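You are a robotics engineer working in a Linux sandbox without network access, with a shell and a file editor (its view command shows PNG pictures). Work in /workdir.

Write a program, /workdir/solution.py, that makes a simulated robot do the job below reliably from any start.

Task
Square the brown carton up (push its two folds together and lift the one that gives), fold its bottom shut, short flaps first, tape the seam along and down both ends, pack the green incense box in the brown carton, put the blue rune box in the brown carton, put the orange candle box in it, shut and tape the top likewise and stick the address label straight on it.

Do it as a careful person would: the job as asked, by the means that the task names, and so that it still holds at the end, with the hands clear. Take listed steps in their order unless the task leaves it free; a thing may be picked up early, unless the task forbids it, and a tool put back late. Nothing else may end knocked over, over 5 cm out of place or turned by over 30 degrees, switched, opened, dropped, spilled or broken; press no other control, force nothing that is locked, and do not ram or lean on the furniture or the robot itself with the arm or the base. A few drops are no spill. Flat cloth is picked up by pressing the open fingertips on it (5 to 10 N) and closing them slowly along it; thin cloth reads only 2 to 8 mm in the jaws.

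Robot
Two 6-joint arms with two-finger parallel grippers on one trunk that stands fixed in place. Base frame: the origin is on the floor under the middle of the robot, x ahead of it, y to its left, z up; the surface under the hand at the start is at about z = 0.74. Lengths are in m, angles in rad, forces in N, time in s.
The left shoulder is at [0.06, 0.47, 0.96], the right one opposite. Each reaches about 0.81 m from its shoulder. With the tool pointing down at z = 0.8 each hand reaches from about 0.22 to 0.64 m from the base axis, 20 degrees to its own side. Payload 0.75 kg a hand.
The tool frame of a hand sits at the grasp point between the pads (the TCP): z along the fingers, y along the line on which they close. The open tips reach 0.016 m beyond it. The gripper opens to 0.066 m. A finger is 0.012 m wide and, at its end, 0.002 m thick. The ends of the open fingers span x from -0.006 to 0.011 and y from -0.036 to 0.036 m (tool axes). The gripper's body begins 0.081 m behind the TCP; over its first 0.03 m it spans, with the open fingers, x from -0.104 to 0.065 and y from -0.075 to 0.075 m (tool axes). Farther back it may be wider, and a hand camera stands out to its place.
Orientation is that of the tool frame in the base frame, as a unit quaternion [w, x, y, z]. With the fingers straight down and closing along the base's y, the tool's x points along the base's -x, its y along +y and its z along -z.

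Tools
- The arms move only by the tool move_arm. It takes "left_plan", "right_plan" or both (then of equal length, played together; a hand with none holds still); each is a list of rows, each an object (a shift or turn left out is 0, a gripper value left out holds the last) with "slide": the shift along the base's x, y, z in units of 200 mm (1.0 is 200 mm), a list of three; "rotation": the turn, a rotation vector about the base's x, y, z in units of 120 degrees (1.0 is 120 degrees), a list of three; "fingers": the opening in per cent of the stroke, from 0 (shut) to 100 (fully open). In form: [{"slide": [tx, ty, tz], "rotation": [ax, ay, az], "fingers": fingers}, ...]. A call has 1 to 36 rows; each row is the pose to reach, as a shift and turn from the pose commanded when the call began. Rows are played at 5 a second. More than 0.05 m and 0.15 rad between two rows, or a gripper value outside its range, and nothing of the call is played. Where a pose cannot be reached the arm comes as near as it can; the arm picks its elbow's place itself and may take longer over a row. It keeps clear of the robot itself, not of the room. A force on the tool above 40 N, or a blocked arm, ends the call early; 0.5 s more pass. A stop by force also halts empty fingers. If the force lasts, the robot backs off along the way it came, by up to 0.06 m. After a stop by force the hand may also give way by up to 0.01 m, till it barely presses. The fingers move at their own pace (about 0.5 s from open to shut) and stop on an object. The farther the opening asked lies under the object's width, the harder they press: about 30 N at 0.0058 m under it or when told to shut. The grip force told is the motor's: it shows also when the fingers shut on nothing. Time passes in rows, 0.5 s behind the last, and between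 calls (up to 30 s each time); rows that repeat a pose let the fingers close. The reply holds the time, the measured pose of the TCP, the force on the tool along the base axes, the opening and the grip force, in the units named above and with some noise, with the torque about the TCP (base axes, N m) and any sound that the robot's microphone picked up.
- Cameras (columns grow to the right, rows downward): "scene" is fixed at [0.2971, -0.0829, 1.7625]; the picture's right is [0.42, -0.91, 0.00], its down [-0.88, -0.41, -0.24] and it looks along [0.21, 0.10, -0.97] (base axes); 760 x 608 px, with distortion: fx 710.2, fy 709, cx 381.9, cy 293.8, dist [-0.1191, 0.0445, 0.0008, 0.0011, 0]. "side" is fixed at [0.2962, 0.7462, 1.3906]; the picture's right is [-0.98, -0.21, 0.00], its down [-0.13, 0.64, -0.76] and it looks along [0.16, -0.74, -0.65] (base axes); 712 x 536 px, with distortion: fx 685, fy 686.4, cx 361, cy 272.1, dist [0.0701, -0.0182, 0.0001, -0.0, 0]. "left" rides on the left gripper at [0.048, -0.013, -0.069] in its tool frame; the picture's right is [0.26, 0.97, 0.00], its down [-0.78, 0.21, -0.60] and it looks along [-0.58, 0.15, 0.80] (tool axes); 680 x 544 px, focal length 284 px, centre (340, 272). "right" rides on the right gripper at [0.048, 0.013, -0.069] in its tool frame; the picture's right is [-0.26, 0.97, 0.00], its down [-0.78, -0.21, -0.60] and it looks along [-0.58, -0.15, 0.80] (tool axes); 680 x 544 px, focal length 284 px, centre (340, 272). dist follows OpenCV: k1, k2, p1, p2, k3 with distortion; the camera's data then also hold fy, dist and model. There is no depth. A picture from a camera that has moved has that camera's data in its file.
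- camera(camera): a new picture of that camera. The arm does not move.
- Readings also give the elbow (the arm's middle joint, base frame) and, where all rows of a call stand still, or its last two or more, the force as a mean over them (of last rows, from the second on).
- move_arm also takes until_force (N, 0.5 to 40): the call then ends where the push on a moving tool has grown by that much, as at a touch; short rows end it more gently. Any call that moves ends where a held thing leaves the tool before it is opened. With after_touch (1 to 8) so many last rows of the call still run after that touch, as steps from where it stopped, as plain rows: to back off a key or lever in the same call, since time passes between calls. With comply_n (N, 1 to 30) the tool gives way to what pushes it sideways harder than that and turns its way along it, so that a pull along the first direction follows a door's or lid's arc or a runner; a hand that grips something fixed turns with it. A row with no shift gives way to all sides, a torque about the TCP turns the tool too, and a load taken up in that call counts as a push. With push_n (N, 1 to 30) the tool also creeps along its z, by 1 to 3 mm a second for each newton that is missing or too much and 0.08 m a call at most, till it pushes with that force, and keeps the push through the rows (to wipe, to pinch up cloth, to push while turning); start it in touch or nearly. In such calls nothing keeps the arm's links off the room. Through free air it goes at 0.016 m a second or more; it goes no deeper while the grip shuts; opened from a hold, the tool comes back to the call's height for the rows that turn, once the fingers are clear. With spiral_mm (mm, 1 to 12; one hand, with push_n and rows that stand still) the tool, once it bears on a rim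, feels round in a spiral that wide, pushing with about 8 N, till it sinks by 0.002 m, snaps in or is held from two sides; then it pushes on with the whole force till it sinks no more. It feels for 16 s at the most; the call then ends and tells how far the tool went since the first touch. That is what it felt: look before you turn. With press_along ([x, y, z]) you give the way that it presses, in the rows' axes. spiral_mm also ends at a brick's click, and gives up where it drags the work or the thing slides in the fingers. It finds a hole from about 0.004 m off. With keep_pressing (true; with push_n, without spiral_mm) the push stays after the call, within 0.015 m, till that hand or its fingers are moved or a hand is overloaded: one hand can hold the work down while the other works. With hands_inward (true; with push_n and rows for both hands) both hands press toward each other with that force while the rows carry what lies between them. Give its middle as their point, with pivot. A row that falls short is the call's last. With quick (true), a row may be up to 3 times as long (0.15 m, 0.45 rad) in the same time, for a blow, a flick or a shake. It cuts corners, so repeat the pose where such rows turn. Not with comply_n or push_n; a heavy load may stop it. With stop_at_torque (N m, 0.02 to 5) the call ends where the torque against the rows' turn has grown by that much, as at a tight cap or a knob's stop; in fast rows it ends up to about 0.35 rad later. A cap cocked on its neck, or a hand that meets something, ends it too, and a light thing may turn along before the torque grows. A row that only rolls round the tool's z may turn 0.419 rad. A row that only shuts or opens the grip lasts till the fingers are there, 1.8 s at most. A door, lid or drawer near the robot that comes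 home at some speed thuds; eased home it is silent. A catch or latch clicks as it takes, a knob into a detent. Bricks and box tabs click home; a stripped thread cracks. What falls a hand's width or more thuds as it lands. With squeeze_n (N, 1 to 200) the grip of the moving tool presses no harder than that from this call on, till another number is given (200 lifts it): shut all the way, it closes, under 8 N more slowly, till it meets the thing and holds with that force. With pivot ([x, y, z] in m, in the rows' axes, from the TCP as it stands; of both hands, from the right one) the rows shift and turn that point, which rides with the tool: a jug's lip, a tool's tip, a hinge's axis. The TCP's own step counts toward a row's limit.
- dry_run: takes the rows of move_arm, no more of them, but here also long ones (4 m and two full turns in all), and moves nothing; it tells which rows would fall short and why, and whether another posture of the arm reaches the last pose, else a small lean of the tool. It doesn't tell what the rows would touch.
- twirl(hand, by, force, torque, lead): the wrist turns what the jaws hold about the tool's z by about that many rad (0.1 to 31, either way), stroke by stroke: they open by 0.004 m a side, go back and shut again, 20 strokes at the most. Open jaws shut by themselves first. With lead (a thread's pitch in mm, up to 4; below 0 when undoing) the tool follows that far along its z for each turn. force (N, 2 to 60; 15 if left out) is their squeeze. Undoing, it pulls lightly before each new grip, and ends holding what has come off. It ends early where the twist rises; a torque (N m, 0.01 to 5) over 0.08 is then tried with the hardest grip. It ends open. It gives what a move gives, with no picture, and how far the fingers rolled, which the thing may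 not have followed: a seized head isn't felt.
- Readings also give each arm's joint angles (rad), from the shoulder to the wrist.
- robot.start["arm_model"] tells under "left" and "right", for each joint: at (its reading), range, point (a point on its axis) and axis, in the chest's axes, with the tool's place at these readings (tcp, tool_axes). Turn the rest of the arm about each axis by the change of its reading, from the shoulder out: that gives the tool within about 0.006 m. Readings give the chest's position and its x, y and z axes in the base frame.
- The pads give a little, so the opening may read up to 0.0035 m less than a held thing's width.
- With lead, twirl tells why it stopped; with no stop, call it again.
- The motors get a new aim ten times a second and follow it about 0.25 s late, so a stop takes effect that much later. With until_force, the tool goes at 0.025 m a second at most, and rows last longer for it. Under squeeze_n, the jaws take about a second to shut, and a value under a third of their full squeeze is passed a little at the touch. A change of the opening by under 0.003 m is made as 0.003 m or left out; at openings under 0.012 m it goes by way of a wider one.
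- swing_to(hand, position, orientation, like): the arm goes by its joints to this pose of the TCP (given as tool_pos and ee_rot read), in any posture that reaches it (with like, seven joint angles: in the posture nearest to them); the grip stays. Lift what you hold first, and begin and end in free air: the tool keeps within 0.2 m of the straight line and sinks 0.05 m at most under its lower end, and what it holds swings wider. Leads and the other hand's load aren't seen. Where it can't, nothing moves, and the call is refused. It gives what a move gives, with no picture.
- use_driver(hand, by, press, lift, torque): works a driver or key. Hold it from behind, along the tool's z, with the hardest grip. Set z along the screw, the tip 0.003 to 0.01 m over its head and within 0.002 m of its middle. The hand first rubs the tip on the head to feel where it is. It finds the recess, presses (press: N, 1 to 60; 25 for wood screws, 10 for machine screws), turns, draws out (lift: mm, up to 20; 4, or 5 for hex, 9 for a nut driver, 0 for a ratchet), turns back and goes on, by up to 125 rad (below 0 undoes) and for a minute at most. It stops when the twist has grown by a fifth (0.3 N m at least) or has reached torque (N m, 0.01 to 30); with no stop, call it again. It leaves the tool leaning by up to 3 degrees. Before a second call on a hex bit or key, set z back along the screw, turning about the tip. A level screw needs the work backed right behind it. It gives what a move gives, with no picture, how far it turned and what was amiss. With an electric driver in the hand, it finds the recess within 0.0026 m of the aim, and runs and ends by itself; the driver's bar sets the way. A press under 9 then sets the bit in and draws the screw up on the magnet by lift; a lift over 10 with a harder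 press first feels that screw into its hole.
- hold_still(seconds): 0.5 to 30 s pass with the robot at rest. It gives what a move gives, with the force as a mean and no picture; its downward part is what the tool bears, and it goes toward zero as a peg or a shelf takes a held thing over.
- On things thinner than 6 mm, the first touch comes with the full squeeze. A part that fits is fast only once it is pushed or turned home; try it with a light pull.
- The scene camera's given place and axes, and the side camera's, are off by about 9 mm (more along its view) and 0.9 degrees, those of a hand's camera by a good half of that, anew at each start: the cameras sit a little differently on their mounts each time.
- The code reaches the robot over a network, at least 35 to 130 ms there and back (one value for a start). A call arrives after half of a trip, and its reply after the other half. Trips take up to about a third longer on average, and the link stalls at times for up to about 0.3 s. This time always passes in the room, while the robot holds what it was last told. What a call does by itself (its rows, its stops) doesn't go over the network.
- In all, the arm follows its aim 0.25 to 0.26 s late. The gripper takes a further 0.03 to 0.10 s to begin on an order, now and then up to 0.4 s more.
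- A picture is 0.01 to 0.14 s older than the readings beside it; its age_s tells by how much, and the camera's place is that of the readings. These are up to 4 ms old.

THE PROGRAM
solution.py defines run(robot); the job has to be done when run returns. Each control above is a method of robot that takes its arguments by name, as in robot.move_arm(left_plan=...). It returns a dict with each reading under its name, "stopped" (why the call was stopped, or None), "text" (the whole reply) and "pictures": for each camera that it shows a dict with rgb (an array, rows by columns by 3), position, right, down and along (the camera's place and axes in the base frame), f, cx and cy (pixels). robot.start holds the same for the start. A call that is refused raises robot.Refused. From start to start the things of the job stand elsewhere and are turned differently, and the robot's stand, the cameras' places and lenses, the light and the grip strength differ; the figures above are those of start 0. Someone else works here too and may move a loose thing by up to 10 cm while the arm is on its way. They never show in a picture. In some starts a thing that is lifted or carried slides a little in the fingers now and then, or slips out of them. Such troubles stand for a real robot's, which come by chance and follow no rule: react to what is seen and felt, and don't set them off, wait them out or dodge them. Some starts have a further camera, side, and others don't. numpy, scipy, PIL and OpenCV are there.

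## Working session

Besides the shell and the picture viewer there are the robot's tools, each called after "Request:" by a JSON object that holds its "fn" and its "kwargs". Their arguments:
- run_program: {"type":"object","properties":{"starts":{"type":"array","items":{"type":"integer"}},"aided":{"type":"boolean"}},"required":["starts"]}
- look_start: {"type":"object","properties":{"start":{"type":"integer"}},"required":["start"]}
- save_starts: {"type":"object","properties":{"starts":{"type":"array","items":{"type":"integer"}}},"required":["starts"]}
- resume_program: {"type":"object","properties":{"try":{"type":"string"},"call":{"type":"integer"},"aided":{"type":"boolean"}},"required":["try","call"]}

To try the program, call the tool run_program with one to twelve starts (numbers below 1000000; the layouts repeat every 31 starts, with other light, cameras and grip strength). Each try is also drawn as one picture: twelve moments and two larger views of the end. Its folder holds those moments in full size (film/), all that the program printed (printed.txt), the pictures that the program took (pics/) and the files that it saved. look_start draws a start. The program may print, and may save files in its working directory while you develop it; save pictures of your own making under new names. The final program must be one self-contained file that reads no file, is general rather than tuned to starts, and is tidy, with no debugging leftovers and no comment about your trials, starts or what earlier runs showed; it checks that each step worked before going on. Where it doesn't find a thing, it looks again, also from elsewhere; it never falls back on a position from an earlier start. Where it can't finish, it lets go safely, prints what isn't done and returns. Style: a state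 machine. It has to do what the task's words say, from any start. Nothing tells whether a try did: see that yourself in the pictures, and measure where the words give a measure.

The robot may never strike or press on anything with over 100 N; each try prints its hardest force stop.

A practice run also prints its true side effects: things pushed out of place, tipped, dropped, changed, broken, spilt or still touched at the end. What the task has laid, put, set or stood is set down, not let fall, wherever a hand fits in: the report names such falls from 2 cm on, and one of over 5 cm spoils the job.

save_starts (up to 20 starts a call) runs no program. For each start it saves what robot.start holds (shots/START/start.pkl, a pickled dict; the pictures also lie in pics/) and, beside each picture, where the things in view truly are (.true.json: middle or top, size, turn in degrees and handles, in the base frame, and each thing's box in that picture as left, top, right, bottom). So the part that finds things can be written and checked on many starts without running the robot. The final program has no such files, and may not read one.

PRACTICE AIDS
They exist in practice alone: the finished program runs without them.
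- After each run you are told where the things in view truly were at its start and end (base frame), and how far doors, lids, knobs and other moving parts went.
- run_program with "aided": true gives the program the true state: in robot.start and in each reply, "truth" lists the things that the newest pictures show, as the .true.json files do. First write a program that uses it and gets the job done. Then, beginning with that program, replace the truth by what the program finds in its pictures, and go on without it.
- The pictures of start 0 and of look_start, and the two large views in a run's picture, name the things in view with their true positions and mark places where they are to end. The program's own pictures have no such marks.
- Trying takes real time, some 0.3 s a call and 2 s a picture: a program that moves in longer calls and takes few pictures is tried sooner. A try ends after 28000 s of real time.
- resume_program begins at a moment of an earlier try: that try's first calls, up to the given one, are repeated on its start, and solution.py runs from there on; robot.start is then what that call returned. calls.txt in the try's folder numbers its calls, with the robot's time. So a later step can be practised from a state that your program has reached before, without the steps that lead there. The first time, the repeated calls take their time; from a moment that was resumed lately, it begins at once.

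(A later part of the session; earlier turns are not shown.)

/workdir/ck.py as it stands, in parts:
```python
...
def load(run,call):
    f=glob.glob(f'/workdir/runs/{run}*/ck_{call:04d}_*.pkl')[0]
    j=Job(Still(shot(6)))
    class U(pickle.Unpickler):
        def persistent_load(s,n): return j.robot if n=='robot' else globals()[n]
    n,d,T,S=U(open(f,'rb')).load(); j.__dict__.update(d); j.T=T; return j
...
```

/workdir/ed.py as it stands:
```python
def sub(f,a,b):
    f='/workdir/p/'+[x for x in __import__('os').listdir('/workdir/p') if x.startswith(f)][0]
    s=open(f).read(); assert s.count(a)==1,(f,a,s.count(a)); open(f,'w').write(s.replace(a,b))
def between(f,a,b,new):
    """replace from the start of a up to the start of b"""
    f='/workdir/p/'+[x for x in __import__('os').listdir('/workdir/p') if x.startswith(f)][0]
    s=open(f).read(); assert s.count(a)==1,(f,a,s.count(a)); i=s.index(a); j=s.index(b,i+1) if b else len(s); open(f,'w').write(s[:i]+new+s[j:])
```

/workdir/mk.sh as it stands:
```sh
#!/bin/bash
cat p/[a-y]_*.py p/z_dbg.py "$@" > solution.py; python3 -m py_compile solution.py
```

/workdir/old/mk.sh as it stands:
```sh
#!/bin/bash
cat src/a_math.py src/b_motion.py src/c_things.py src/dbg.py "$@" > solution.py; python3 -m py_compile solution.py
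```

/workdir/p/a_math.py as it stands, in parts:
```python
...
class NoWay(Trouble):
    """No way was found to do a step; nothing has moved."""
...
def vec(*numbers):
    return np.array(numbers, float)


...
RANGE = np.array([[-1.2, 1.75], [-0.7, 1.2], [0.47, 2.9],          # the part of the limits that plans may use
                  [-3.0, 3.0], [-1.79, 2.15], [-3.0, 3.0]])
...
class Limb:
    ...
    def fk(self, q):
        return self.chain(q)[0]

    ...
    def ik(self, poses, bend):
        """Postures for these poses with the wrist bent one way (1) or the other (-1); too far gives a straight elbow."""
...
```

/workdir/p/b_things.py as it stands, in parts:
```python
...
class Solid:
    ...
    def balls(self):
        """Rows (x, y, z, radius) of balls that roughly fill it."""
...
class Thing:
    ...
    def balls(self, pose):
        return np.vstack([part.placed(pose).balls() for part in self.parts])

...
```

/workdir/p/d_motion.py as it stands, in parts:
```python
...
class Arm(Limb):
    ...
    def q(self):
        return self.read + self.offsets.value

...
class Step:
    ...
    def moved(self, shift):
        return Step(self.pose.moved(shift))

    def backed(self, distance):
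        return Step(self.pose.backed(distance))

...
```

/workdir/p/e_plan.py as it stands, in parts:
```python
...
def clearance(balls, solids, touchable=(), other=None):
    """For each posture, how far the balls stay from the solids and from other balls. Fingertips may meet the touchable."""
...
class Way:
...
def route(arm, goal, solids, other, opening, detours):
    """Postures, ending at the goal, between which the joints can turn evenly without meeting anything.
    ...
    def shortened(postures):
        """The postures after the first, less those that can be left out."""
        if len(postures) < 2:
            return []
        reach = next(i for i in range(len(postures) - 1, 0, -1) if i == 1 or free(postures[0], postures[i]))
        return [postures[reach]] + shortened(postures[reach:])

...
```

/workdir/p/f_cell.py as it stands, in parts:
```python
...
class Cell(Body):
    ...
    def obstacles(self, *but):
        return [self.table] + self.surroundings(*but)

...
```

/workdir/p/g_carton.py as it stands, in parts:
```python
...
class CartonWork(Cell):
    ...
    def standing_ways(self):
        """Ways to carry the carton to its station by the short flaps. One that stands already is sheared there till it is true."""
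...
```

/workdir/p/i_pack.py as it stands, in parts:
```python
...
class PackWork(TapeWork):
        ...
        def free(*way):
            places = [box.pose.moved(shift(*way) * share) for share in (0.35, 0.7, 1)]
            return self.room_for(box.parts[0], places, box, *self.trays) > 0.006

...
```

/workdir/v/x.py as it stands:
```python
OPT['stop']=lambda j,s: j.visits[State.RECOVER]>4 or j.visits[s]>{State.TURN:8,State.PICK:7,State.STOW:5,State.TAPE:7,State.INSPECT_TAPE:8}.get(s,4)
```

```bash
cd /workdir && export OMP_NUM_THREADS=1 OPENBLAS_NUM_THREADS=1 && cat > e1.py <<'EOF'
from ed import *
between('e_', '    for vias in detours:', None, '''    def leap(q, towards, wild):
        return (q + (towards - q) * random.uniform(0, 0.5) * random.integers(0, 2, 6)
                - vec(0, 0.6, 0, 0, 0, 0) * random.uniform(0.1, 1) + random.normal(0, wild, 6) * (0.3, 0.2, 0.4, 1, 0.7, 1))

    def retreat(q):
        pose = arm.fk(q).backed(random.uniform(0, 0.06)).moved(random.uniform((-0.02, -0.02, 0), (0.02, 0.02, 0.08)))
        return arm.ik([pose], np.sign(q[4]))[0]

    for vias in detours:
        if all(free(a, b) for a, b in zip([start] + vias, vias + [goal])):
            return vias + [goal]
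    trees = [[[start]], [[goal]]]           # for each end, the chains of postures that lead away from it
    for attempt in range(600):
        caution, hard = np.interp(attempt, (80, 400), (1, 0.35)), attempt > 40
        for end, near, far in ((0, *trees), (1, *trees[::-1])):
            chain = near[random.integers(len(near)) if hard and attempt % 2 else 0]
            via = retreat(chain[-1]) if hard and attempt % 3 == 0 else leap(chain[-1], ends[1 - end], min(1, 0.15 + attempt / 120))
            via = np.clip(via, RANGE[:, 0], RANGE[:, 1])
            if not free(chain[-1], via):
                continue
            near.append(chain + [via])
            for partner in far[:1] + sorted(far[1:], key=lambda chain: np.abs(chain[-1] - via).sum())[:2]:
                if free(via, partner[-1]):
                    return shortened((near[-1] + partner[::-1])[::1 - 2 * end])
    raise NoWay(f"no free way for the {arm.hand} arm")
''')
EOF
python3 e1.py; cat > t52.py <<'EOF'
exec(open('ck.py').read())
j=load('096_start136',101)
ways=j.standing_ways(); R=j.right;L=j.left
g=ways[R].postures[0]; oth=L.balls(ways[L].postures[:1],0.04)
d=np.random.default_rng
for s in range(8):
    np.random.default_rng=lambda _:d(s); t=time.time()
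    try: r=route(R,g,j.obstacles(),oth,0.04,([],)); print(len(r),'%.2f'%np.abs(np.diff([R.goal]+r,axis=0)).sum(),'%.1fs'%(time.time()-t), '%.3f'%min(clearance(R.balls(np.linspace(a,b,30),0.066),j.obstacles(),(),oth).min() for a,b in zip([R.goal]+r,r)))
    except Trouble as e: print(e)
EOF
python3 t52.py; cat p/i_pack.py
```

```text
3 9.54 1.7s 0.015
3 10.67 1.7s 0.015
3 12.71 1.7s 0.014
2 9.52 1.5s 0.015
2 9.56 1.5s 0.015
3 10.54 2.6s 0.015
2 9.71 1.3s 0.015
3 9.96 1.5s 0.015


# ------------------------------------------------------------------ packing and labelling

FLOOR = -HEIGHT + 0.0045        # of the carton's inside, from its top
BERTHS = {"green incense box": (0, 0.048), "blue rune box": (-0.042, -0.02), "orange candle box": (0.048, -0.02)}
PINCH = 0.013 - LABEL_LENGTH / 2                        # where along the label it is taken
HANGING = (0.005, 0.005, 0.005, 0.03, 0.1, 0.12)        # spreads of its pose in the fingers


def box_grip(box, lean, roll, along, tilt=0):
    """The tool in a box's frame, holding it across its width. Tilted sideways, it rights the box as it closes."""
    return touch(Pose(), vec(along, 0, box.half[2] - 0.017), Rx(rad(tilt)) @ aim(0, lean, roll)).pose


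def label_grip(frame, grip, x, z, out=0.0):
    """The fingertips, one over the other, with the label's end at a place in a frame, or so far out from there.

    By the grip's pitch they bend that end up; with a swivel they come from one side and take it by the corner.
    """
    pitch, swivel, roll = grip
    corner = vec(np.interp(abs(swivel), (25, 90), (0, -0.005)), np.interp(swivel, (-45, 45), (0.025, -0.025)), 0)
    return touch(frame, vec(x, 0, z) + corner - Rz(rad(swivel)) @ X * out, Ry(rad(pitch)) @ aim(swivel, 90, roll))


def peeling(frame, bank, *grip):
    """The steps that take the label from its place. Where the reach is short, the hand is raised by a bank angle."""
    steps = [label_grip(frame, grip, *place) for place in (
        (PINCH, 0.02, 0.036), (PINCH, 0, 0.026), (PINCH, 0), (-0.046, 0.03), (-0.05, 0.06), (-0.06, 0.1), (-0.08, 0.15))]
    tilt = rv(frame.R @ X * -math.copysign(rad(bank), grip[1]))
    return [touch(Pose(), step.pose @ TIP, tilt @ step.pose.R) for step in steps]


def sticking(frame, *grip):
    """The steps that lay the hanging label on a frame, far end first, and let go of it."""
    arc = [(LABEL_LENGTH / 2 - math.sqrt(0.01 - z * z), z) for z in (0.05, 0.03, 0.014)]
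    places = [(-0.02, 0.11), (-0.02, 0.068)] + arc + [(PINCH, 0.017, 0.033), (PINCH, 0.06, 0.07)]
    return [label_grip(frame, grip, *place) for place in places]


def dabbing(frame, x, heading, lean):
    return [touch(frame, vec(x, 0, z), aim(heading, lean), REAR_CORNER, -Z * force)
            for z, force in ((0.03, 0), (0, 0), (0, 6), (0, 6), (0, 0), (0.012, 0))]


class PackWork(TapeWork):
    """Putting the boxes into the carton and the label onto it."""

    def __init__(self, robot):
        super().__init__(robot)
        self.label_hold = None          # the grip with which the label was taken
        self.label_laid = False         # on the carton, but not yet inspected

    def stowing(self, arm, box, grasp):
        """The best way to set a box, held so, down at its berth in the carton; None if there is none."""
        (x, y), top = BERTHS[box.name], self.carton.top

        def make(tilt, pitch, turn, shift, sideways):
            R = Rx(rad(tilt)) @ Ry(rad(pitch)) @ Rz(rad(turn))
            down = Step(top @ Pose((x + shift, y + sideways, FLOOR + np.abs(R[2]) @ box.half + 0.002), R) @ grasp.inv())
            above = down.moved(Z * 0.075 - top.R @ Y * y * 0.3)
            return [above.moved(Z * 0.06), above, down.moved(Z * 0.02), down]

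        solids, opening = self.obstacles(box), 2 * box.half[1] + 0.008
        options = around((0, 8, 16, 24, -8, -16), (0, 7, -7), (0, 180), (0, 0.01, -0.01), (0, -0.006 * np.sign(y)))
        return best_way(arm, make, options, lambda q: clearance(arm.cover(q, opening), solids),
                        strays(0, (0.002, 0.008, 0, 2, 4)), least=-0.002, enough=0.007)

    def picking(self, arm, box, opening):
        """The best way to take a box so that it can then be put into the carton."""
        grips = around((10, 20, 0, 30, 40), (0, 180), (0, -box.half[0] * 0.35))
        stowings = {grip: self.stowing(arm, box, box_grip(box, *grip).inv()) for grip in grips}

        def make(turn, tilt, *grip):
            step = Step(box.pose @ Pose(R=Rz(rad(turn))) @ box_grip(box, *grip, tilt))
            return [step.backed(0.04), step, step.moved(Z * 0.03).backed(0.02), step.moved(Z * 0.05).backed(0.06)]

        def cost(turn, tilt, *grip):
            return 0.2 - stowings[grip].merit + 0.001 * grip[0] + abs(grip[2]) + 0.006 * abs(tilt)

        turns = (0, 180) if box.half[0] > box.half[1] else (0, 90, 180, 270)
        options = [(*way, *grip) for way in around(turns, (0, 9, -9, 15, -15, 21, -21)) for grip in grips if stowings[grip]]
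        return self.plan(arm, make, options, cost, enough=0.008, opening=opening, moving=[box], touching=self.trays)

    def draw_near(self, arm, box):
        """Stroke a box towards the shoulder with a fingertip, if there is a way. It follows by a part of the stroke."""
        outwards = deg(math.atan2(*(box.centre - arm.shoulder)[1::-1]))

        def shift(turn, distance):
            return Rz(rad(outwards + turn)) @ -X * distance

        def make(turn, distance, lean):
            way = shift(turn, distance)
            return [touch(Pose(box.centre + Z * box.half[2]), way * share + Z * height, aim(outwards, lean), REAR_CORNER,
                          (unit(way) * 2 - Z * 6) * push)
                    for share, height, push in ((0, 0.035, 0), (0, 0, 0), (0, 0, 1), (1, 0, 1), (1, 0, 0), (1, 0.035, 0))]

        def free(*way):
            places = [box.pose.moved(shift(*way) * share) for share in (0.35, 0.7, 1)]
            return self.room_for(box.parts[0], places, box, *self.trays) > 0.006

        options = [(*way, lean) for way in around(range(-75, 76, 15), (0.07, 0.05, 0.035)) if free(*way)
                   for lean in (45, 55, 35, 25)]
        way = best_way(arm, make, options, self.room(arm, touching=[box]), strays((0, 0.07, 45), (0.002, 3, 0.002)))
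        if way:
            self.follow({arm: self.come_to(box, {arm: way}, 0)[arm][1:]}, 0.008)
            box.put(box.ground.moved(shift(*way.option[:2]) * 0.3))
        return way

    def pick(self, box):
        """Take a box. One that is awkward to take is only drawn nearer this time."""
        self.spot(box)
        arm, opening = self.arm_for(box), min(STROKE, 2 * box.half[1] + 0.02)
        if merit(self.picking, arm, box, opening) < 0.1 and self.draw_near(arm, box):
            return
        way = self.picking(arm, box, opening)
        steps = self.come_to(box, {arm: way}, opening)[arm]
        self.follow({arm: [steps[1].backed(0.025)]}, 0.012)
        self.settle(arm)
        self.follow({arm: steps[1:2]}, 0.007)
        self.take(arm, box, box_grip(box, *way.option[2:]).inv(), 2 * box.half[1] - 0.008)
        self.follow({arm: steps[2:]}, 0.012)

    def stow(self, arm):
        box, carton = arm.thing, self.carton
        way = self.stowing(arm, box, arm.grasp)
        if way is None:
            raise NoWay(f"there is no way into the carton for the {box.name}")
        steps = self.come_to(carton, {arm: way}, None)[arm]
        self.follow({arm: steps[1:2]}, 0.015)
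        self.settle(arm)
        self.follow({arm: steps[2:]}, 0.008)
        placed = arm.aim @ arm.grasp
        self.release(arm, 2 * box.half[1] + 0.008)
        box.put(flat_pose(*placed.p[:2], placed.yaw))
        self.count_in(box)
        self.follow({arm: steps[2::-1]}, 0.015)
        views = self.watch(**{name: (carton.flap(name), 6) for name in carton.FLAPS})
        del carton.contents[box]
        if self.track(box, views) < SURE * 0.7:
            self.retrieve(box)
        else:
            self.count_in(box)

    def count_in(self, box):
        pose = self.carton.top.inv() @ box.pose
        self.carton.contents[box] = flat_pose(*pose.p[:2], pose.yaw, FLOOR + box.half[2])

    def retrieve(self, box):
        """Find a box that has left the fingers, on whichever face. Seen nowhere, it lies where it was let go of."""
        self.rest()
        view, left_at, finds = self.picture(self.scene), (box.faces[0], box.ground), []
        for size in box.faces:
            box.lay(size)
            finds.append((self.search(box, [view], (0.5, 0), 0.7), size, box.ground))
        share, *found = max(finds, key=lambda find: find[0])
        size, ground = found if share > SURE else left_at
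        box.lay(size)
        box.put(ground)
        if (np.abs(self.carton.top.inv() @ box.centre)[:2] < (HALF_LENGTH, HALF_WIDTH)).all():
            self.count_in(box)
        elif share > SURE:
            self.seat(box)
            self.things.append(box)

    def put_down(self, arm):
        """Return a box or the label to where it was taken from."""
        steps = [Step(arm.origin.moved(Z * 0.05)), Step(arm.origin)]
        self.travel(arm, self.plan(arm, lambda: steps, [()], least=-1).postures[0])
        self.follow({arm: steps}, 0.008)
        self.release(arm, min(STROKE, arm.width + 0.02))
        self.withdraw(arm)

    # -------------------------------------------------------------- the label

    def label_frame(self, turn, side):
        """A place for the label on the carton: along the seam, on one of the flaps."""
        return self.carton.top @ flat_pose(0, 0.028 * side, rad(turn), BOARD)

    def laying(self, *grip):
        """The best ways to lay the label on the carton with this grip, and to press it on with the other hand."""
        left, solids, touchable = self.left, self.surroundings(self.carton), [self.table] + self.carton.solids()
        lay = best_way(left, lambda *place: sticking(self.label_frame(*place), *grip), around((180, 0), (1, -1)),
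                       lambda postures: clearance(left.cover(postures, 0.012), solids, touchable), least=0, enough=0.006)
        if lay is None:
            raise NoWay("the carton is out of the label's reach")
        press = self.plan(self.right, partial(dabbing, self.label_frame(*lay.option), 0.04),
                          around(range(0, 360, 30), (45, 35, 55)), strays((180, 45), (0.0004, 0.003)),
                          touching=[self.carton], other=swept(left.cover(lay.postures[-7:], 0.012)))
        return {"lay": lay, "press": press}

    def peelings(self):
        """For each grip that can take the label from the feeder, the best way; the best of these first."""
        room, ways = self.room(self.left, 0.026, [self.feeder], [self.carton]), []
        for grip in around((30, 22), (0, 25, -25, 50, -50, 70, -70, 90, -90, 100, -100), (90, -90)):
            ways.append(best_way(self.left, lambda *option: peeling(self.feeder.pose, *option),
                                 [(bank, *grip) for bank in (0, 10, 20) if abs(grip[1]) > 60 or not bank], room,
                                 strays((0, 30, 0, 0), (0.008, 0.005, 0.0015, 0)), enough=0.006))
        return sorted(filter(None, ways), key=lambda way: -way.merit)

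    def labelling(self, peelings):
        """The first of these ways to take the label with which it can then be laid on the carton."""
        room = self.room(self.left, 0.026, [self.feeder])
        for peel in peelings:
            if room(peel.postures).min() > 0.002 and merit(self.laying, *peel.option[1:]) > 0.3:
                return {"peel": peel, **self.laying(*peel.option[1:])}
        raise NoWay("the label cannot be brought to the carton")

    def labelling_place(self):
        def place(ahead, aside, turn):
            return flat_pose(self.station().p[0] + ahead, aside, rad(turn))

        plan = partial(self.labelling, self.peelings())
        return None if merit(plan) > 0 else self.place_for(
            plan, around((0, 0.04), (0, -0.04, -0.08), (90, 120, 60, 150, 165, 45)), place, strays((0, 0, 120), (2, 1, 0.002)))

    def label_on_feeder(self, views):
        return agreement(self.feeder, views, self.things, [0]) > SURE

    def peel(self):
        left, feeder = self.left, self.feeder
        if not self.label_on_feeder(self.spot(feeder)):
            raise Trouble("there is no label on the feeder")
        way = self.labelling(self.peelings())["peel"]
        steps = self.come_to(feeder, {left: way}, 0.026)[left]
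        self.follow({left: steps[1:2]}, 0.01)
        self.settle(left)
        self.follow({left: steps[2:3]}, 0.006)
        self.label_hold = grip = way.option[1:]
        hanging = Pose(X * PINCH, Ry(rad(grip[0] + 13))) @ Pose(-X * PINCH)
        self.take(left, self.label, label_grip(Pose(), grip, PINCH, 0).pose.inv() @ hanging, -1)
        self.follow({left: steps[3:]}, 0.006)

    def stick(self):
        left, right, label = self.left, self.right, self.label
        lay, press = self.laying(*self.label_hold).values()
        self.approach({left: lay}, None)
        self.confirm(self.carton)
        views, held = [self.picture(self.scene)], left.pose @ left.grasp
        label.put(held)
        seen = self.track(label, views, HANGING, (8, 5, 3, 2)) > SURE
        if not seen and self.label_on_feeder(views):
            self.release(left, 0.02)
            raise Trouble("the label has stayed on the feeder")
        frame = self.label_frame(*lay.option)
        steps = sticking(frame @ Pose(R=Rz(wrap(held.yaw - label.pose.yaw) * seen)), *self.label_hold)
        self.follow({left: steps[:-2]}, 0.005)
        left.carry(None)
        label.put(frame)
        self.label_laid = True
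        self.approach({right: press}, 0)
        self.follow({right: dabbing(frame, 0.04, *press.option)[1:4]}, 0.008)
        self.grip([left], 0.012)
        self.follow({left: steps[-2:]}, 0.006)
        self.rest(left)
        dabs = [step for x in (0.01, -0.02, -0.048) for step in dabbing(frame, x, *press.option)[1:]]
        self.follow({right: dabbing(frame, 0.04, *press.option)[4:] + dabs}, 0.008)
        self.withdraw(right)

    def label_is_on(self):
        """Look whether the label lies on the carton's top, and straight."""
        label, views = self.label, self.look_round()
        self.locate(views)
        return (self.track(label, views, ROUGHLY, (20, 12, 6, 3, 2)) > SURE
                and abs(wrap(label.pose.yaw - self.carton.ground.yaw, math.pi)) < rad(8))
```

```bash
cd /workdir && ./mk.sh v/x.py
```

```text
(no output)
```

Request:
{"fn": "run_program", "kwargs": {"starts": [167,176,179,173,155,156,157], "aided": true}}

```text
start 167: the program ran to its end; ended at 1341 s after 751 calls; force stops 0; side effects: none; picture: runs/103_start167/film.png
truly, at the start (base frame, m): brown carton middle [0.421, 0.036, 0.742], turned -88.0 degrees; green incense box middle [0.43, 0.415, 0.762], turned -179.0 degrees; brown carton inside top [0.377, 0.035, 0.818], turned -88.0 degrees; blue rune box middle [0.604, -0.456, 0.765], turned 91.0 degrees; orange candle box middle [0.507, -0.482, 0.774], turned 102.0 degrees; address label middle [0.425, 0.28, 0.824], turned 178.0 degrees; label feeder middle [0.424, 0.254, 0.786], turned 178.0 degrees; brown carton left wall middle [0.42, 0.071, 0.748], turned to 2.0 degrees (shut 90.0, open 0.0); brown carton left bottom flap middle [0.336, 0.069, 0.748], turned to 0.0 degrees (shut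 90.0, open 0.0); brown carton front bottom flap middle [0.333, 0.034, 0.742], turned to 0.0 degrees (shut 90.0, open 0.0); brown carton left top flap middle [0.505, 0.074, 0.748], turned to 0.0 degrees (shut 90.0, open 0.0); brown carton front top flap middle [0.51, 0.039, 0.742], turned to 0.0 degrees (shut 90.0, open 0.0); order board middle [0.426, 0.315, 0.744], turned 178.0 degrees; brown carton back bottom flap middle [0.337, -0.116, 0.751], turned to 0.0 degrees (shut 90.0, open 0.0); brown carton back wall middle [0.425, -0.114, 0.751], turned to 178.0 degrees (shut 90.0, open 0.0); brown carton back top flap middle [0.514, -0.111, 0.751], turned to 0.0 degrees (shut 90.0, open 0.0)
truly, at the end (base frame, m): brown carton middle [0.517, -0.023, 0.792], turned -56.0 degrees; green incense box middle [0.413, -0.081, 0.76], turned 127.0 degrees; brown carton inside top [0.453, -0.065, 0.748], turned -56.0 degrees; blue rune box middle [0.497, -0.091, 0.763], turned 124.0 degrees; orange candle box middle [0.447, -0.014, 0.772], turned -147.0 degrees; address label middle [0.475, -0.049, 0.845], turned -146.0 degrees; brown carton back top flap middle [0.421, -0.087, 0.843], turned to 90.0 degrees (shut 90.0, open 0.0); brown carton back wall middle [0.389, -0.108, 0.792], turned to 90.2 degrees (shut 90.0, open 0.0); label feeder middle [0.423, 0.254, 0.786], turned 178.0 degrees; brown carton left wall middle [0.391, 0.027, 0.792], turned to 89.8 degrees (shut 90.0, open 0.0); brown carton left top flap middle [0.412, -0.004, 0.839], turned to 89.9 degrees (shut 90.0, open 0.0); brown carton right top flap middle [0.494, -0.127, 0.839], turned to 89.9 degrees (shut 90.0, open 0.0); red tape gun middle [0.472, -0.332, 0.778], turned -163.0 degrees; order board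 middle [0.426, 0.315, 0.744], turned 178.0 degrees; brown carton back bottom flap middle [0.421, -0.087, 0.742], turned to 90.0 degrees (shut 90.0, open 0.0); brown carton front top flap middle [0.485, -0.044, 0.843], turned to 90.2 degrees (shut 90.0, open 0.0)
truly, parts that move: brown carton left wall turns from 90 (shut) to 0 (open) degrees: 2 at the start, 2 to 107 on the way, 89.8 at the end; brown carton left bottom flap turns from 90 (shut) to 0 (open) degrees: 0 at the start, -23 to 90.4 on the way, 89.7 at the end; brown carton front bottom flap turns from 90 (shut) to 0 (open) degrees: 0 at the start, -1.2 to 90.3 on the way, 90 at the end; brown carton left top flap turns from 90 (shut) to 0 (open) degrees: 0 at the start, -43.2 to 90.3 on the way, 89.9 at the end; brown carton front top flap turns from 90 (shut) to 0 (open) degrees: 0 at the start, -38.2 to 90.3 on the way, 90.2 at the end; brown carton back bottom flap turns from 90 (shut) to 0 (open) degrees: 0 at the start, -0.8 to 90.3 on the way, 90 at the end; brown carton back wall turns from 90 (shut) to 0 (open) degrees: 178 at the start, 73 to 178 on the way, 90.2 at the end; brown carton back top flap turns from 90 (shut) to 0 (open) degrees: 0 at the start, -39.7 to 90.3 on the way, 90 at the end
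Trouble as I tried to pick a box up: the orange candle box is not where it was
The job is done.

start 176: the program ran to its end; ended at 627 s after 308 calls; force stops 1, the hardest at 40 N; side effects: none; picture: runs/103_start176/film.png
truly, at the start (base frame, m): brown carton middle [0.459, -0.001, 0.742], turned -104.0 degrees; green incense box middle [0.598, 0.285, 0.762], turned 91.0 degrees; brown carton inside top [0.416, 0.009, 0.818], turned -104.0 degrees; blue rune box middle [0.38, -0.369, 0.765], turned -92.0 degrees; orange candle box middle [0.479, -0.35, 0.774], turned -81.0 degrees; address label middle [0.463, 0.29, 0.824], turned 88.0 degrees; brown carton left bottom flap middle [0.385, 0.053, 0.748], turned to 0.0 degrees (shut 90.0, open 0.0); brown carton front bottom flap middle [0.373, 0.02, 0.742], turned to 0.0 degrees (shut 90.0, open 0.0); brown carton back bottom flap middle [0.337, -0.125, 0.751], turned to 0.0 degrees (shut 90.0, open 0.0); label feeder middle [0.437, 0.291, 0.786], turned 88.0 degrees; brown carton left wall middle [0.468, 0.033, 0.748], turned to 2.0 degrees (shut 90.0, open 0.0); brown carton back wall middle [0.423, -0.147, 0.751], turned to 178.0 degrees (shut 90.0, open 0.0); brown carton back top flap middle [0.509, -0.168, 0.751], turned to 0.0 degrees (shut 90.0, open 0.0); order board middle [0.498, 0.289, 0.744], turned 88.0 degrees; brown carton left top flap middle [0.55, 0.012, 0.748], turned to 0.0 degrees (shut 90.0, open 0.0); brown carton front top flap middle [0.545, -0.023, 0.742], turned to 0.0 degrees (shut 90.0, open 0.0)
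truly, at the end (base frame, m): brown carton middle [0.343, 0.001, 0.866], turned -88.0 degrees; green incense box middle [0.598, 0.285, 0.762], turned 91.0 degrees; brown carton inside top [0.419, 0.004, 0.911], turned -88.0 degrees; blue rune box middle [0.38, -0.369, 0.765], turned -92.0 degrees; orange candle box middle [0.479, -0.35, 0.774], turned -81.0 degrees; address label middle [0.463, 0.29, 0.824], turned 88.0 degrees; brown carton right bottom flap middle [0.422, -0.074, 0.928], turned to 66.1 degrees (shut 90.0, open 0.0); brown carton left bottom flap middle [0.417, 0.078, 0.924], turned to 73.4 degrees (shut 90.0, open 0.0); brown carton front bottom flap middle [0.348, 0.002, 0.955], turned to 7.7 degrees (shut 90.0, open 0.0); brown carton left wall middle [0.416, 0.115, 0.866], turned to 89.4 degrees (shut 90.0, open 0.0); brown carton right wall middle [0.423, -0.109, 0.866], turned to 89.4 degrees (shut 90.0, open 0.0); brown carton back bottom flap middle [0.493, 0.005, 0.955], turned to 5.3 degrees (shut 90.0, open 0.0); label feeder middle [0.437, 0.291, 0.786], turned 88.0 degrees; brown carton left top flap middle [0.416, 0.114, 0.781], turned to 1.5 degrees (shut 90.0, open 0.0); brown carton right top flap middle [0.422, -0.11, 0.781], turned to -1.2 degrees (shut 90.0, open 0.0); brown carton back wall middle [0.496, 0.005, 0.866], turned to 90.6 degrees (shut 90.0, open 0.0)
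truly, parts that move: brown carton left bottom flap turns from 90 (shut) to 0 (open) degrees: 0 at the start, -21.9 to 85.8 on the way, 73.4 at the end; brown carton front bottom flap turns from 90 (shut) to 0 (open) degrees: 0 at the start, -0.9 to 56 on the way, 7.7 at the end; brown carton back bottom flap turns from 90 (shut) to 0 (open) degrees: 0 at the start, -6.6 to 20.5 on the way, 5.3 at the end; brown carton left wall turns from 90 (shut) to 0 (open) degrees: 2 at the start, 2 to 109.9 on the way, 89.4 at the end; brown carton back wall turns from 90 (shut) to 0 (open) degrees: 178 at the start, 70.1 to 178 on the way, 90.6 at the end; brown carton back top flap turns from 90 (shut) to 0 (open) degrees: 0 at the start, 0 to 18.5 on the way, 7.4 at the end; brown carton left top flap turns from 90 (shut) to 0 (open) degrees: 0 at the start, 0 to 1.6 on the way, 1.5 at the end; brown carton front top flap turns from 90 (shut) to 0 (open) degrees: 0 at the start, -0.6 to 8.8 on the way, 0.1 at the end
Trouble as I tried to fold the long flaps: the left hand has missed its flap
Trouble as I tried to fold the long flaps: the left hand has missed its flap
Trouble as I tried to fold the long flaps: stopped in row 6 (left hand): the force on the tool passed its limit at 40 N (the readings are from after the stop); the commanded pose is now the measured one

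start 179: the program ran to its end; ended at 580 s after 311 calls; force stops 2, the hardest at 42 N; side effects: none; picture: runs/103_start179/film.png
truly, at the start (base frame, m): brown carton middle [0.414, 0.057, 0.742], turned -80.0 degrees; green incense box middle [0.584, 0.325, 0.762], turned 87.0 degrees; brown carton inside top [0.37, 0.049, 0.818], turned -80.0 degrees; blue rune box middle [0.45, -0.325, 0.765], turned -97.0 degrees; orange candle box middle [0.551, -0.314, 0.774], turned -86.0 degrees; address label middle [0.45, 0.34, 0.824], turned 84.0 degrees; brown carton back bottom flap middle [0.353, -0.107, 0.751], turned to 0.0 degrees (shut 90.0, open 0.0); brown carton back wall middle [0.441, -0.091, 0.751], turned to 178.0 degrees (shut 90.0, open 0.0); label feeder middle [0.424, 0.343, 0.786], turned 84.0 degrees; brown carton left wall middle [0.408, 0.091, 0.748], turned to 2.0 degrees (shut 90.0, open 0.0); brown carton left bottom flap middle [0.325, 0.076, 0.748], turned to 0.0 degrees (shut 90.0, open 0.0); brown carton left top flap middle [0.492, 0.106, 0.748], turned to 0.0 degrees (shut 90.0, open 0.0); brown carton back top flap middle [0.528, -0.075, 0.751], turned to 0.0 degrees (shut 90.0, open 0.0); brown carton front bottom flap middle [0.327, 0.041, 0.742], turned to 0.0 degrees (shut 90.0, open 0.0); brown carton front top flap middle [0.502, 0.072, 0.742], turned to 0.0 degrees (shut 90.0, open 0.0); order board middle [0.485, 0.336, 0.744], turned 84.0 degrees
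truly, at the end (base frame, m): brown carton middle [0.338, -0.002, 0.866], turned -90.0 degrees; green incense box middle [0.584, 0.325, 0.762], turned 87.0 degrees; brown carton inside top [0.415, -0.002, 0.911], turned -90.0 degrees; blue rune box middle [0.45, -0.325, 0.765], turned -97.0 degrees; orange candle box middle [0.551, -0.314, 0.774], turned -86.0 degrees; address label middle [0.45, 0.34, 0.824], turned 84.0 degrees; brown carton right bottom flap middle [0.417, -0.087, 0.937], turned to 50.2 degrees (shut 90.0, open 0.0); brown carton left bottom flap middle [0.414, 0.078, 0.938], turned to 48.7 degrees (shut 90.0, open 0.0); brown carton front bottom flap middle [0.34, -0.002, 0.955], turned to 1.6 degrees (shut 90.0, open 0.0); brown carton right wall middle [0.416, -0.117, 0.866], turned to 87.9 degrees (shut 90.0, open 0.0); brown carton left wall middle [0.415, 0.107, 0.866], turned to 87.9 degrees (shut 90.0, open 0.0); brown carton back bottom flap middle [0.492, -0.007, 0.955], turned to 0.7 degrees (shut 90.0, open 0.0); brown carton right top flap middle [0.415, -0.117, 0.781], turned to -0.9 degrees (shut 90.0, open 0.0); brown carton left top flap middle [0.415, 0.106, 0.781], turned to 1.4 degrees (shut 90.0, open 0.0); label feeder middle [0.424, 0.343, 0.786], turned 84.0 degrees; brown carton back wall middle [0.492, -0.007, 0.866], turned to 92.1 degrees (shut 90.0, open 0.0)
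truly, parts that move: brown carton back bottom flap turns from 90 (shut) to 0 (open) degrees: 0 at the start, -6.6 to 5.8 on the way, 0.7 at the end; brown carton back wall turns from 90 (shut) to 0 (open) degrees: 178 at the start, 68.7 to 178 on the way, 92.1 at the end; brown carton left wall turns from 90 (shut) to 0 (open) degrees: 2 at the start, 2 to 111.3 on the way, 87.9 at the end; brown carton left bottom flap turns from 90 (shut) to 0 (open) degrees: 0 at the start, -21.9 to 86.1 on the way, 48.7 at the end; brown carton left top flap turns from 90 (shut) to 0 (open) degrees: 0 at the start, 0 to 1.7 on the way, 1.4 at the end; brown carton back top flap turns from 90 (shut) to 0 (open) degrees: 0 at the start, -0.1 to 18.6 on the way, 7.5 at the end; brown carton front bottom flap turns from 90 (shut) to 0 (open) degrees: 0 at the start, -1.1 to 58.2 on the way, 1.6 at the end; brown carton front top flap turns from 90 (shut) to 0 (open) degrees: 0 at the start, -1.5 to 5.1 on the way, 0.8 at the end
Trouble as I tried to fold the long flaps: the left hand has missed its flap
Trouble as I tried to fold the long flaps: stopped in row 1 (left hand): the force on the tool passed its limit at 40 N (the readings are from after the stop); the commanded pose is now the measured one
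Trouble as I tried to fold the long flaps: stopped in row 6 (left hand): the force on the tool passed its limit at 42 N (the readings are from after the stop); the commanded pose is now the measured one

start 173: the program ran to its end; ended at 1295 s after 707 calls; force stops 0; side effects: none; picture: runs/103_start173/film.png
truly, at the start (base frame, m): brown carton middle [0.411, 0.024, 0.742], turned -72.0 degrees; green incense box middle [0.354, 0.32, 0.762], turned -92.0 degrees; brown carton inside top [0.368, 0.01, 0.818], turned -72.0 degrees; blue rune box middle [0.39, -0.326, 0.765], turned -87.0 degrees; orange candle box middle [0.487, -0.297, 0.774], turned -76.0 degrees; address label middle [0.489, 0.308, 0.824], turned -95.0 degrees; brown carton back bottom flap middle [0.373, -0.146, 0.751], turned to 0.0 degrees (shut 90.0, open 0.0); brown carton right bottom flap middle [0.387, -0.178, 0.744], turned to -0.0 degrees (shut 90.0, open 0.0); brown carton back wall middle [0.457, -0.118, 0.751], turned to 178.0 degrees (shut 90.0, open 0.0); brown carton front bottom flap middle [0.326, -0.003, 0.742], turned to 0.0 degrees (shut 90.0, open 0.0); brown carton right wall middle [0.468, -0.152, 0.744], turned to 2.0 degrees (shut 90.0, open 0.0); brown carton left bottom flap middle [0.319, 0.031, 0.748], turned to 0.0 degrees (shut 90.0, open 0.0); brown carton left wall middle [0.4, 0.058, 0.748], turned to 2.0 degrees (shut 90.0, open 0.0); brown carton left top flap middle [0.48, 0.084, 0.748], turned to 0.0 degrees (shut 90.0, open 0.0); brown carton back top flap middle [0.542, -0.091, 0.751], turned to 0.0 degrees (shut 90.0, open 0.0); brown carton right top flap middle [0.549, -0.125, 0.744], turned to -0.0 degrees (shut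 90.0, open 0.0)
truly, at the end (base frame, m): brown carton middle [0.516, -0.03, 0.792], turned -57.0 degrees; green incense box middle [0.417, -0.105, 0.76], turned -60.0 degrees; brown carton inside top [0.451, -0.071, 0.748], turned -57.0 degrees; blue rune box middle [0.491, -0.096, 0.763], turned -58.0 degrees; orange candle box middle [0.444, -0.021, 0.772], turned 31.0 degrees; address label middle [0.474, -0.05, 0.845], turned -146.0 degrees; brown carton back top flap middle [0.419, -0.092, 0.843], turned to 90.0 degrees (shut 90.0, open 0.0); brown carton back wall middle [0.387, -0.113, 0.792], turned to 90.1 degrees (shut 90.0, open 0.0); brown carton left top flap middle [0.411, -0.01, 0.839], turned to 89.9 degrees (shut 90.0, open 0.0); brown carton left wall middle [0.39, 0.022, 0.792], turned to 89.9 degrees (shut 90.0, open 0.0); brown carton right top flap middle [0.491, -0.133, 0.839], turned to 89.9 degrees (shut 90.0, open 0.0); brown carton back bottom flap middle [0.419, -0.092, 0.742], turned to 90.0 degrees (shut 90.0, open 0.0); brown carton front top flap middle [0.484, -0.05, 0.843], turned to 90.2 degrees (shut 90.0, open 0.0); order board middle [0.454, 0.311, 0.744], turned -95.0 degrees; brown carton right wall middle [0.512, -0.165, 0.792], turned to 89.9 degrees (shut 90.0, open 0.0); label feeder middle [0.515, 0.306, 0.786], turned -95.0 degrees
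truly, parts that move: brown carton back bottom flap turns from 90 (shut) to 0 (open) degrees: 0 at the start, -0.9 to 90.3 on the way, 90 at the end; brown carton right bottom flap turns from 90 (shut) to 0 (open) degrees: -0 at the start, -21.1 to 97.9 on the way, 89.7 at the end; brown carton back wall turns from 90 (shut) to 0 (open) degrees: 178 at the start, 71.1 to 178 on the way, 90.1 at the end; brown carton front bottom flap turns from 90 (shut) to 0 (open) degrees: 0 at the start, 0 to 90.3 on the way, 90 at the end; brown carton right wall turns from 90 (shut) to 0 (open) degrees: 2 at the start, 2 to 108.9 on the way, 89.9 at the end; brown carton left bottom flap turns from 90 (shut) to 0 (open) degrees: 0 at the start, -22 to 90 on the way, 89.7 at the end; brown carton left wall turns from 90 (shut) to 0 (open) degrees: 2 at the start, 2 to 108.9 on the way, 89.9 at the end; brown carton left top flap turns from 90 (shut) to 0 (open) degrees: 0 at the start, -41.1 to 90 on the way, 89.9 at the end
The job is done.

start 155: the program ran to its end; ended at 562 s after 313 calls; force stops 2, the hardest at 42 N; side effects: none; picture: runs/103_start155/film.png
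truly, at the start (base frame, m): brown carton middle [0.465, 0.085, 0.742], turned -90.0 degrees; green incense box middle [0.509, 0.244, 0.762], turned 0.0 degrees; brown carton inside top [0.42, 0.085, 0.818], turned -90.0 degrees; blue rune box middle [0.422, -0.314, 0.765], turned -114.0 degrees; orange candle box middle [0.521, -0.332, 0.774], turned -103.0 degrees; address label middle [0.516, 0.379, 0.824], turned -3.0 degrees; brown carton back bottom flap middle [0.376, -0.065, 0.751], turned to 0.0 degrees (shut 90.0, open 0.0); brown carton back wall middle [0.465, -0.065, 0.751], turned to 178.0 degrees (shut 90.0, open 0.0); brown carton left bottom flap middle [0.38, 0.12, 0.748], turned to 0.0 degrees (shut 90.0, open 0.0); brown carton front bottom flap middle [0.376, 0.085, 0.742], turned to 0.0 degrees (shut 90.0, open 0.0); brown carton back top flap middle [0.554, -0.065, 0.751], turned to 0.0 degrees (shut 90.0, open 0.0); brown carton left wall middle [0.465, 0.12, 0.748], turned to 2.0 degrees (shut 90.0, open 0.0); brown carton front top flap middle [0.554, 0.085, 0.742], turned to 0.0 degrees (shut 90.0, open 0.0); brown carton left top flap middle [0.55, 0.12, 0.748], turned to 0.0 degrees (shut 90.0, open 0.0); order board middle [0.514, 0.344, 0.744], turned -3.0 degrees; label feeder middle [0.517, 0.405, 0.786], turned -3.0 degrees
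truly, at the end (base frame, m): brown carton middle [0.351, -0.009, 0.866], turned -87.0 degrees; green incense box middle [0.509, 0.244, 0.762], turned 0.0 degrees; brown carton inside top [0.428, -0.005, 0.911], turned -87.0 degrees; blue rune box middle [0.422, -0.314, 0.765], turned -114.0 degrees; orange candle box middle [0.521, -0.332, 0.774], turned -103.0 degrees; address label middle [0.516, 0.379, 0.824], turned -3.0 degrees; brown carton right bottom flap middle [0.432, -0.088, 0.937], turned to 51.6 degrees (shut 90.0, open 0.0); brown carton left bottom flap middle [0.423, 0.073, 0.932], turned to 59.4 degrees (shut 90.0, open 0.0); brown carton front bottom flap middle [0.354, -0.009, 0.955], turned to 3.8 degrees (shut 90.0, open 0.0); brown carton left wall middle [0.422, 0.105, 0.866], turned to 89.1 degrees (shut 90.0, open 0.0); brown carton right wall middle [0.433, -0.118, 0.866], turned to 89.1 degrees (shut 90.0, open 0.0); brown carton back bottom flap middle [0.505, -0.003, 0.955], turned to -0.7 degrees (shut 90.0, open 0.0); brown carton left top flap middle [0.422, 0.105, 0.781], turned to 1.4 degrees (shut 90.0, open 0.0); brown carton right top flap middle [0.433, -0.118, 0.781], turned to -0.2 degrees (shut 90.0, open 0.0); brown carton back wall middle [0.504, -0.003, 0.866], turned to 90.9 degrees (shut 90.0, open 0.0); brown carton front top flap middle [0.35, -0.009, 0.778], turned to -0.3 degrees (shut 90.0, open 0.0)
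truly, parts that move: brown carton back bottom flap turns from 90 (shut) to 0 (open) degrees: 0 at the start, -1.7 to 0.8 on the way, -0.7 at the end; brown carton back wall turns from 90 (shut) to 0 (open) degrees: 178 at the start, 70.9 to 178 on the way, 90.9 at the end; brown carton left bottom flap turns from 90 (shut) to 0 (open) degrees: 0 at the start, -21.1 to 85.7 on the way, 59.4 at the end; brown carton front bottom flap turns from 90 (shut) to 0 (open) degrees: 0 at the start, -0.9 to 55.2 on the way, 3.8 at the end; brown carton back top flap turns from 90 (shut) to 0 (open) degrees: 0 at the start, -0.1 to 18.5 on the way, 6.9 at the end; brown carton left wall turns from 90 (shut) to 0 (open) degrees: 2 at the start, 2 to 109.1 on the way, 89.1 at the end; brown carton front top flap turns from 90 (shut) to 0 (open) degrees: 0 at the start, -0.8 to 5.7 on the way, -0.3 at the end; brown carton left top flap turns from 90 (shut) to 0 (open) degrees: 0 at the start, 0 to 1.4 on the way, 1.4 at the end
Trouble as I tried to fold the long flaps: stopped in row 6 (left hand): the force on the tool passed its limit at 42 N (the readings are from after the stop); the commanded pose is now the measured one
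Trouble as I tried to fold the long flaps: the left hand has missed its flap
Trouble as I tried to fold the long flaps: stopped in row 6 (left hand): the force on the tool passed its limit at 40 N (the readings are from after the stop); the commanded pose is now the measured one
Trouble as I tried to fold the long flaps: the left hand has missed its flap

start 156: the program ran to its end; ended at 1314 s after 741 calls; force stops 0; side effects: none; picture: runs/103_start156/film.png
truly, at the start (base frame, m): green incense box middle [0.516, 0.255, 0.762], turned -3.0 degrees; brown carton inside top [0.373, 0.003, 0.818], turned -81.0 degrees; blue rune box middle [0.658, -0.465, 0.765], turned 96.0 degrees; orange candle box middle [0.563, -0.499, 0.774], turned 107.0 degrees; address label middle [0.53, 0.389, 0.824], turned -6.0 degrees; brown carton left bottom flap middle [0.327, 0.031, 0.748], turned to 0.0 degrees (shut 90.0, open 0.0); brown carton left wall middle [0.411, 0.045, 0.748], turned to 2.0 degrees (shut 90.0, open 0.0); brown carton front bottom flap middle [0.329, -0.004, 0.742], turned to 0.0 degrees (shut 90.0, open 0.0); brown carton back bottom flap middle [0.353, -0.152, 0.751], turned to 0.0 degrees (shut 90.0, open 0.0); brown carton left top flap middle [0.495, 0.059, 0.748], turned to 0.0 degrees (shut 90.0, open 0.0); brown carton right wall middle [0.447, -0.172, 0.744], turned to 2.0 degrees (shut 90.0, open 0.0); brown carton back wall middle [0.441, -0.138, 0.751], turned to 178.0 degrees (shut 90.0, open 0.0); brown carton front top flap middle [0.504, 0.025, 0.742], turned to 0.0 degrees (shut 90.0, open 0.0); red tape gun middle [0.516, -0.36, 0.778], turned -159.0 degrees; brown carton back top flap middle [0.529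, -0.123, 0.751], turned to 0.0 degrees (shut 90.0, open 0.0); tape gun board middle [0.527, -0.42, 0.744], turned 101.0 degrees
truly, at the end (base frame, m): brown carton middle [0.517, -0.028, 0.792], turned -58.0 degrees; green incense box middle [0.412, -0.094, 0.76], turned -56.0 degrees; blue rune box middle [0.489, -0.094, 0.763], turned 121.0 degrees; orange candle box middle [0.444, -0.015, 0.772], turned -150.0 degrees; address label middle [0.424, -0.083, 0.845], turned -148.0 degrees; brown carton back top flap middle [0.419, -0.089, 0.843], turned to 90.1 degrees (shut 90.0, open 0.0); brown carton back wall middle [0.387, -0.109, 0.792], turned to 90.3 degrees (shut 90.0, open 0.0); brown carton left wall middle [0.393, 0.026, 0.792], turned to 89.7 degrees (shut 90.0, open 0.0); brown carton left top flap middle [0.413, -0.006, 0.839], turned to 89.8 degrees (shut 90.0, open 0.0); brown carton right top flap middle [0.491, -0.131, 0.839], turned to 89.8 degrees (shut 90.0, open 0.0); brown carton back bottom flap middle [0.419, -0.089, 0.742], turned to 90.0 degrees (shut 90.0, open 0.0); brown carton front top flap middle [0.484, -0.048, 0.843], turned to 90.1 degrees (shut 90.0, open 0.0); brown carton right wall middle [0.511, -0.164, 0.792], turned to 89.7 degrees (shut 90.0, open 0.0); red tape gun middle [0.506, -0.356, 0.778], turned -159.0 degrees; brown carton left bottom flap middle [0.413, -0.006, 0.745], turned to 89.7 degrees (shut 90.0, open 0.0); brown carton front bottom flap middle [0.484, -0.048, 0.742], turned to 90.0 degrees (shut 90.0, open 0.0)
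truly, parts that move: brown carton left bottom flap turns from 90 (shut) to 0 (open) degrees: 0 at the start, -21.3 to 90 on the way, 89.7 at the end; brown carton left wall turns from 90 (shut) to 0 (open) degrees: 2 at the start, 2 to 109.6 on the way, 89.7 at the end; brown carton front bottom flap turns from 90 (shut) to 0 (open) degrees: 0 at the start, -0.8 to 90.3 on the way, 90 at the end; brown carton back bottom flap turns from 90 (shut) to 0 (open) degrees: 0 at the start, -1.2 to 90.3 on the way, 90 at the end; brown carton left top flap turns from 90 (shut) to 0 (open) degrees: 0 at the start, -41.9 to 90 on the way, 89.8 at the end; brown carton right wall turns from 90 (shut) to 0 (open) degrees: 2 at the start, 2 to 109.6 on the way, 89.7 at the end; brown carton back wall turns from 90 (shut) to 0 (open) degrees: 178 at the start, 70.4 to 178 on the way, 90.3 at the end; brown carton front top flap turns from 90 (shut) to 0 (open) degrees: 0 at the start, -38.8 to 90.3 on the way, 90.1 at the end
Trouble as I tried to fold the long flaps: the left hand has missed its flap
Trouble as I tried to press the long flaps in: the carton is not as expected
The job is done.

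start 157: the program ran to its end; ended at 1377 s after 738 calls; force stops 0; side effects: order gun is still touched; picture: runs/103_start157/film.png
truly, at the start (base frame, m): brown carton middle [0.465, 0.085, 0.742], turned -90.0 degrees; green incense box middle [0.387, 0.382, 0.762], turned -86.0 degrees; brown carton inside top [0.42, 0.085, 0.818], turned -90.0 degrees; blue rune box middle [0.434, -0.542, 0.765], turned -16.0 degrees; orange candle box middle [0.438, -0.441, 0.774], turned -5.0 degrees; address label middle [0.522, 0.383, 0.824], turned -89.0 degrees; brown carton back bottom flap middle [0.376, -0.065, 0.751], turned to 0.0 degrees (shut 90.0, open 0.0); brown carton back wall middle [0.465, -0.065, 0.751], turned to 178.0 degrees (shut 90.0, open 0.0); brown carton front bottom flap middle [0.376, 0.085, 0.742], turned to 0.0 degrees (shut 90.0, open 0.0); brown carton back top flap middle [0.554, -0.065, 0.751], turned to 0.0 degrees (shut 90.0, open 0.0); brown carton left bottom flap middle [0.38, 0.12, 0.748], turned to 0.0 degrees (shut 90.0, open 0.0); brown carton left wall middle [0.465, 0.12, 0.748], turned to 2.0 degrees (shut 90.0, open 0.0); brown carton front top flap middle [0.554, 0.085, 0.742], turned to 0.0 degrees (shut 90.0, open 0.0); brown carton left top flap middle [0.55, 0.12, 0.748], turned to 0.0 degrees (shut 90.0, open 0.0)
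truly, at the end (base frame, m): brown carton middle [0.409, -0.146, 0.866], turned -54.0 degrees; green incense box middle [0.387, 0.382, 0.762], turned -86.0 degrees; brown carton inside top [0.471, -0.1, 0.911], turned -54.0 degrees; blue rune box middle [0.434, -0.542, 0.765], turned -16.0 degrees; orange candle box middle [0.438, -0.441, 0.774], turned -5.0 degrees; address label middle [0.522, 0.383, 0.824], turned -89.0 degrees; red tape gun middle [0.588, -0.264, 1.084], turned 136.0 degrees; brown carton left bottom flap middle [0.428, -0.04, 0.913], turned to 90.0 degrees (shut 90.0, open 0.0); brown carton right bottom flap middle [0.515, -0.159, 0.913], turned to 90.0 degrees (shut 90.0, open 0.0); brown carton left wall middle [0.405, -0.01, 0.866], turned to 90.2 degrees (shut 90.0, open 0.0); brown carton right wall middle [0.537, -0.19, 0.866], turned to 90.2 degrees (shut 90.0, open 0.0); brown carton back bottom flap middle [0.502, -0.076, 0.917], turned to 90.3 degrees (shut 90.0, open 0.0); brown carton front bottom flap middle [0.44, -0.123, 0.917], turned to 90.0 degrees (shut 90.0, open 0.0); brown carton back wall middle [0.533, -0.054, 0.866], turned to 89.8 degrees (shut 90.0, open 0.0); brown carton left top flap middle [0.404, -0.01, 0.781], turned to -0.4 degrees (shut 90.0, open 0.0); brown carton back top flap middle [0.528, -0.057, 0.777], turned to 8.1 degrees (shut 90.0, open 0.0)
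truly, parts that move: brown carton back bottom flap turns from 90 (shut) to 0 (open) degrees: 0 at the start, -1.5 to 90.3 on the way, 90.3 at the end; brown carton back wall turns from 90 (shut) to 0 (open) degrees: 178 at the start, 70.9 to 178 on the way, 89.8 at the end; brown carton front bottom flap turns from 90 (shut) to 0 (open) degrees: 0 at the start, -0.8 to 90.3 on the way, 90 at the end; brown carton back top flap turns from 90 (shut) to 0 (open) degrees: 0 at the start, -0.5 to 18.5 on the way, 8.1 at the end; brown carton left bottom flap turns from 90 (shut) to 0 (open) degrees: 0 at the start, -22.2 to 98.1 on the way, 90 at the end; brown carton left wall turns from 90 (shut) to 0 (open) degrees: 2 at the start, 2 to 109.1 on the way, 90.2 at the end; brown carton front top flap turns from 90 (shut) to 0 (open) degrees: 0 at the start, -2.7 to 4.4 on the way, -0.1 at the end; brown carton left top flap turns from 90 (shut) to 0 (open) degrees: 0 at the start, -0.4 to 0 on the way, -0.4 at the end
Trouble as I tried to fold the long flaps: the left hand has missed its flap
```

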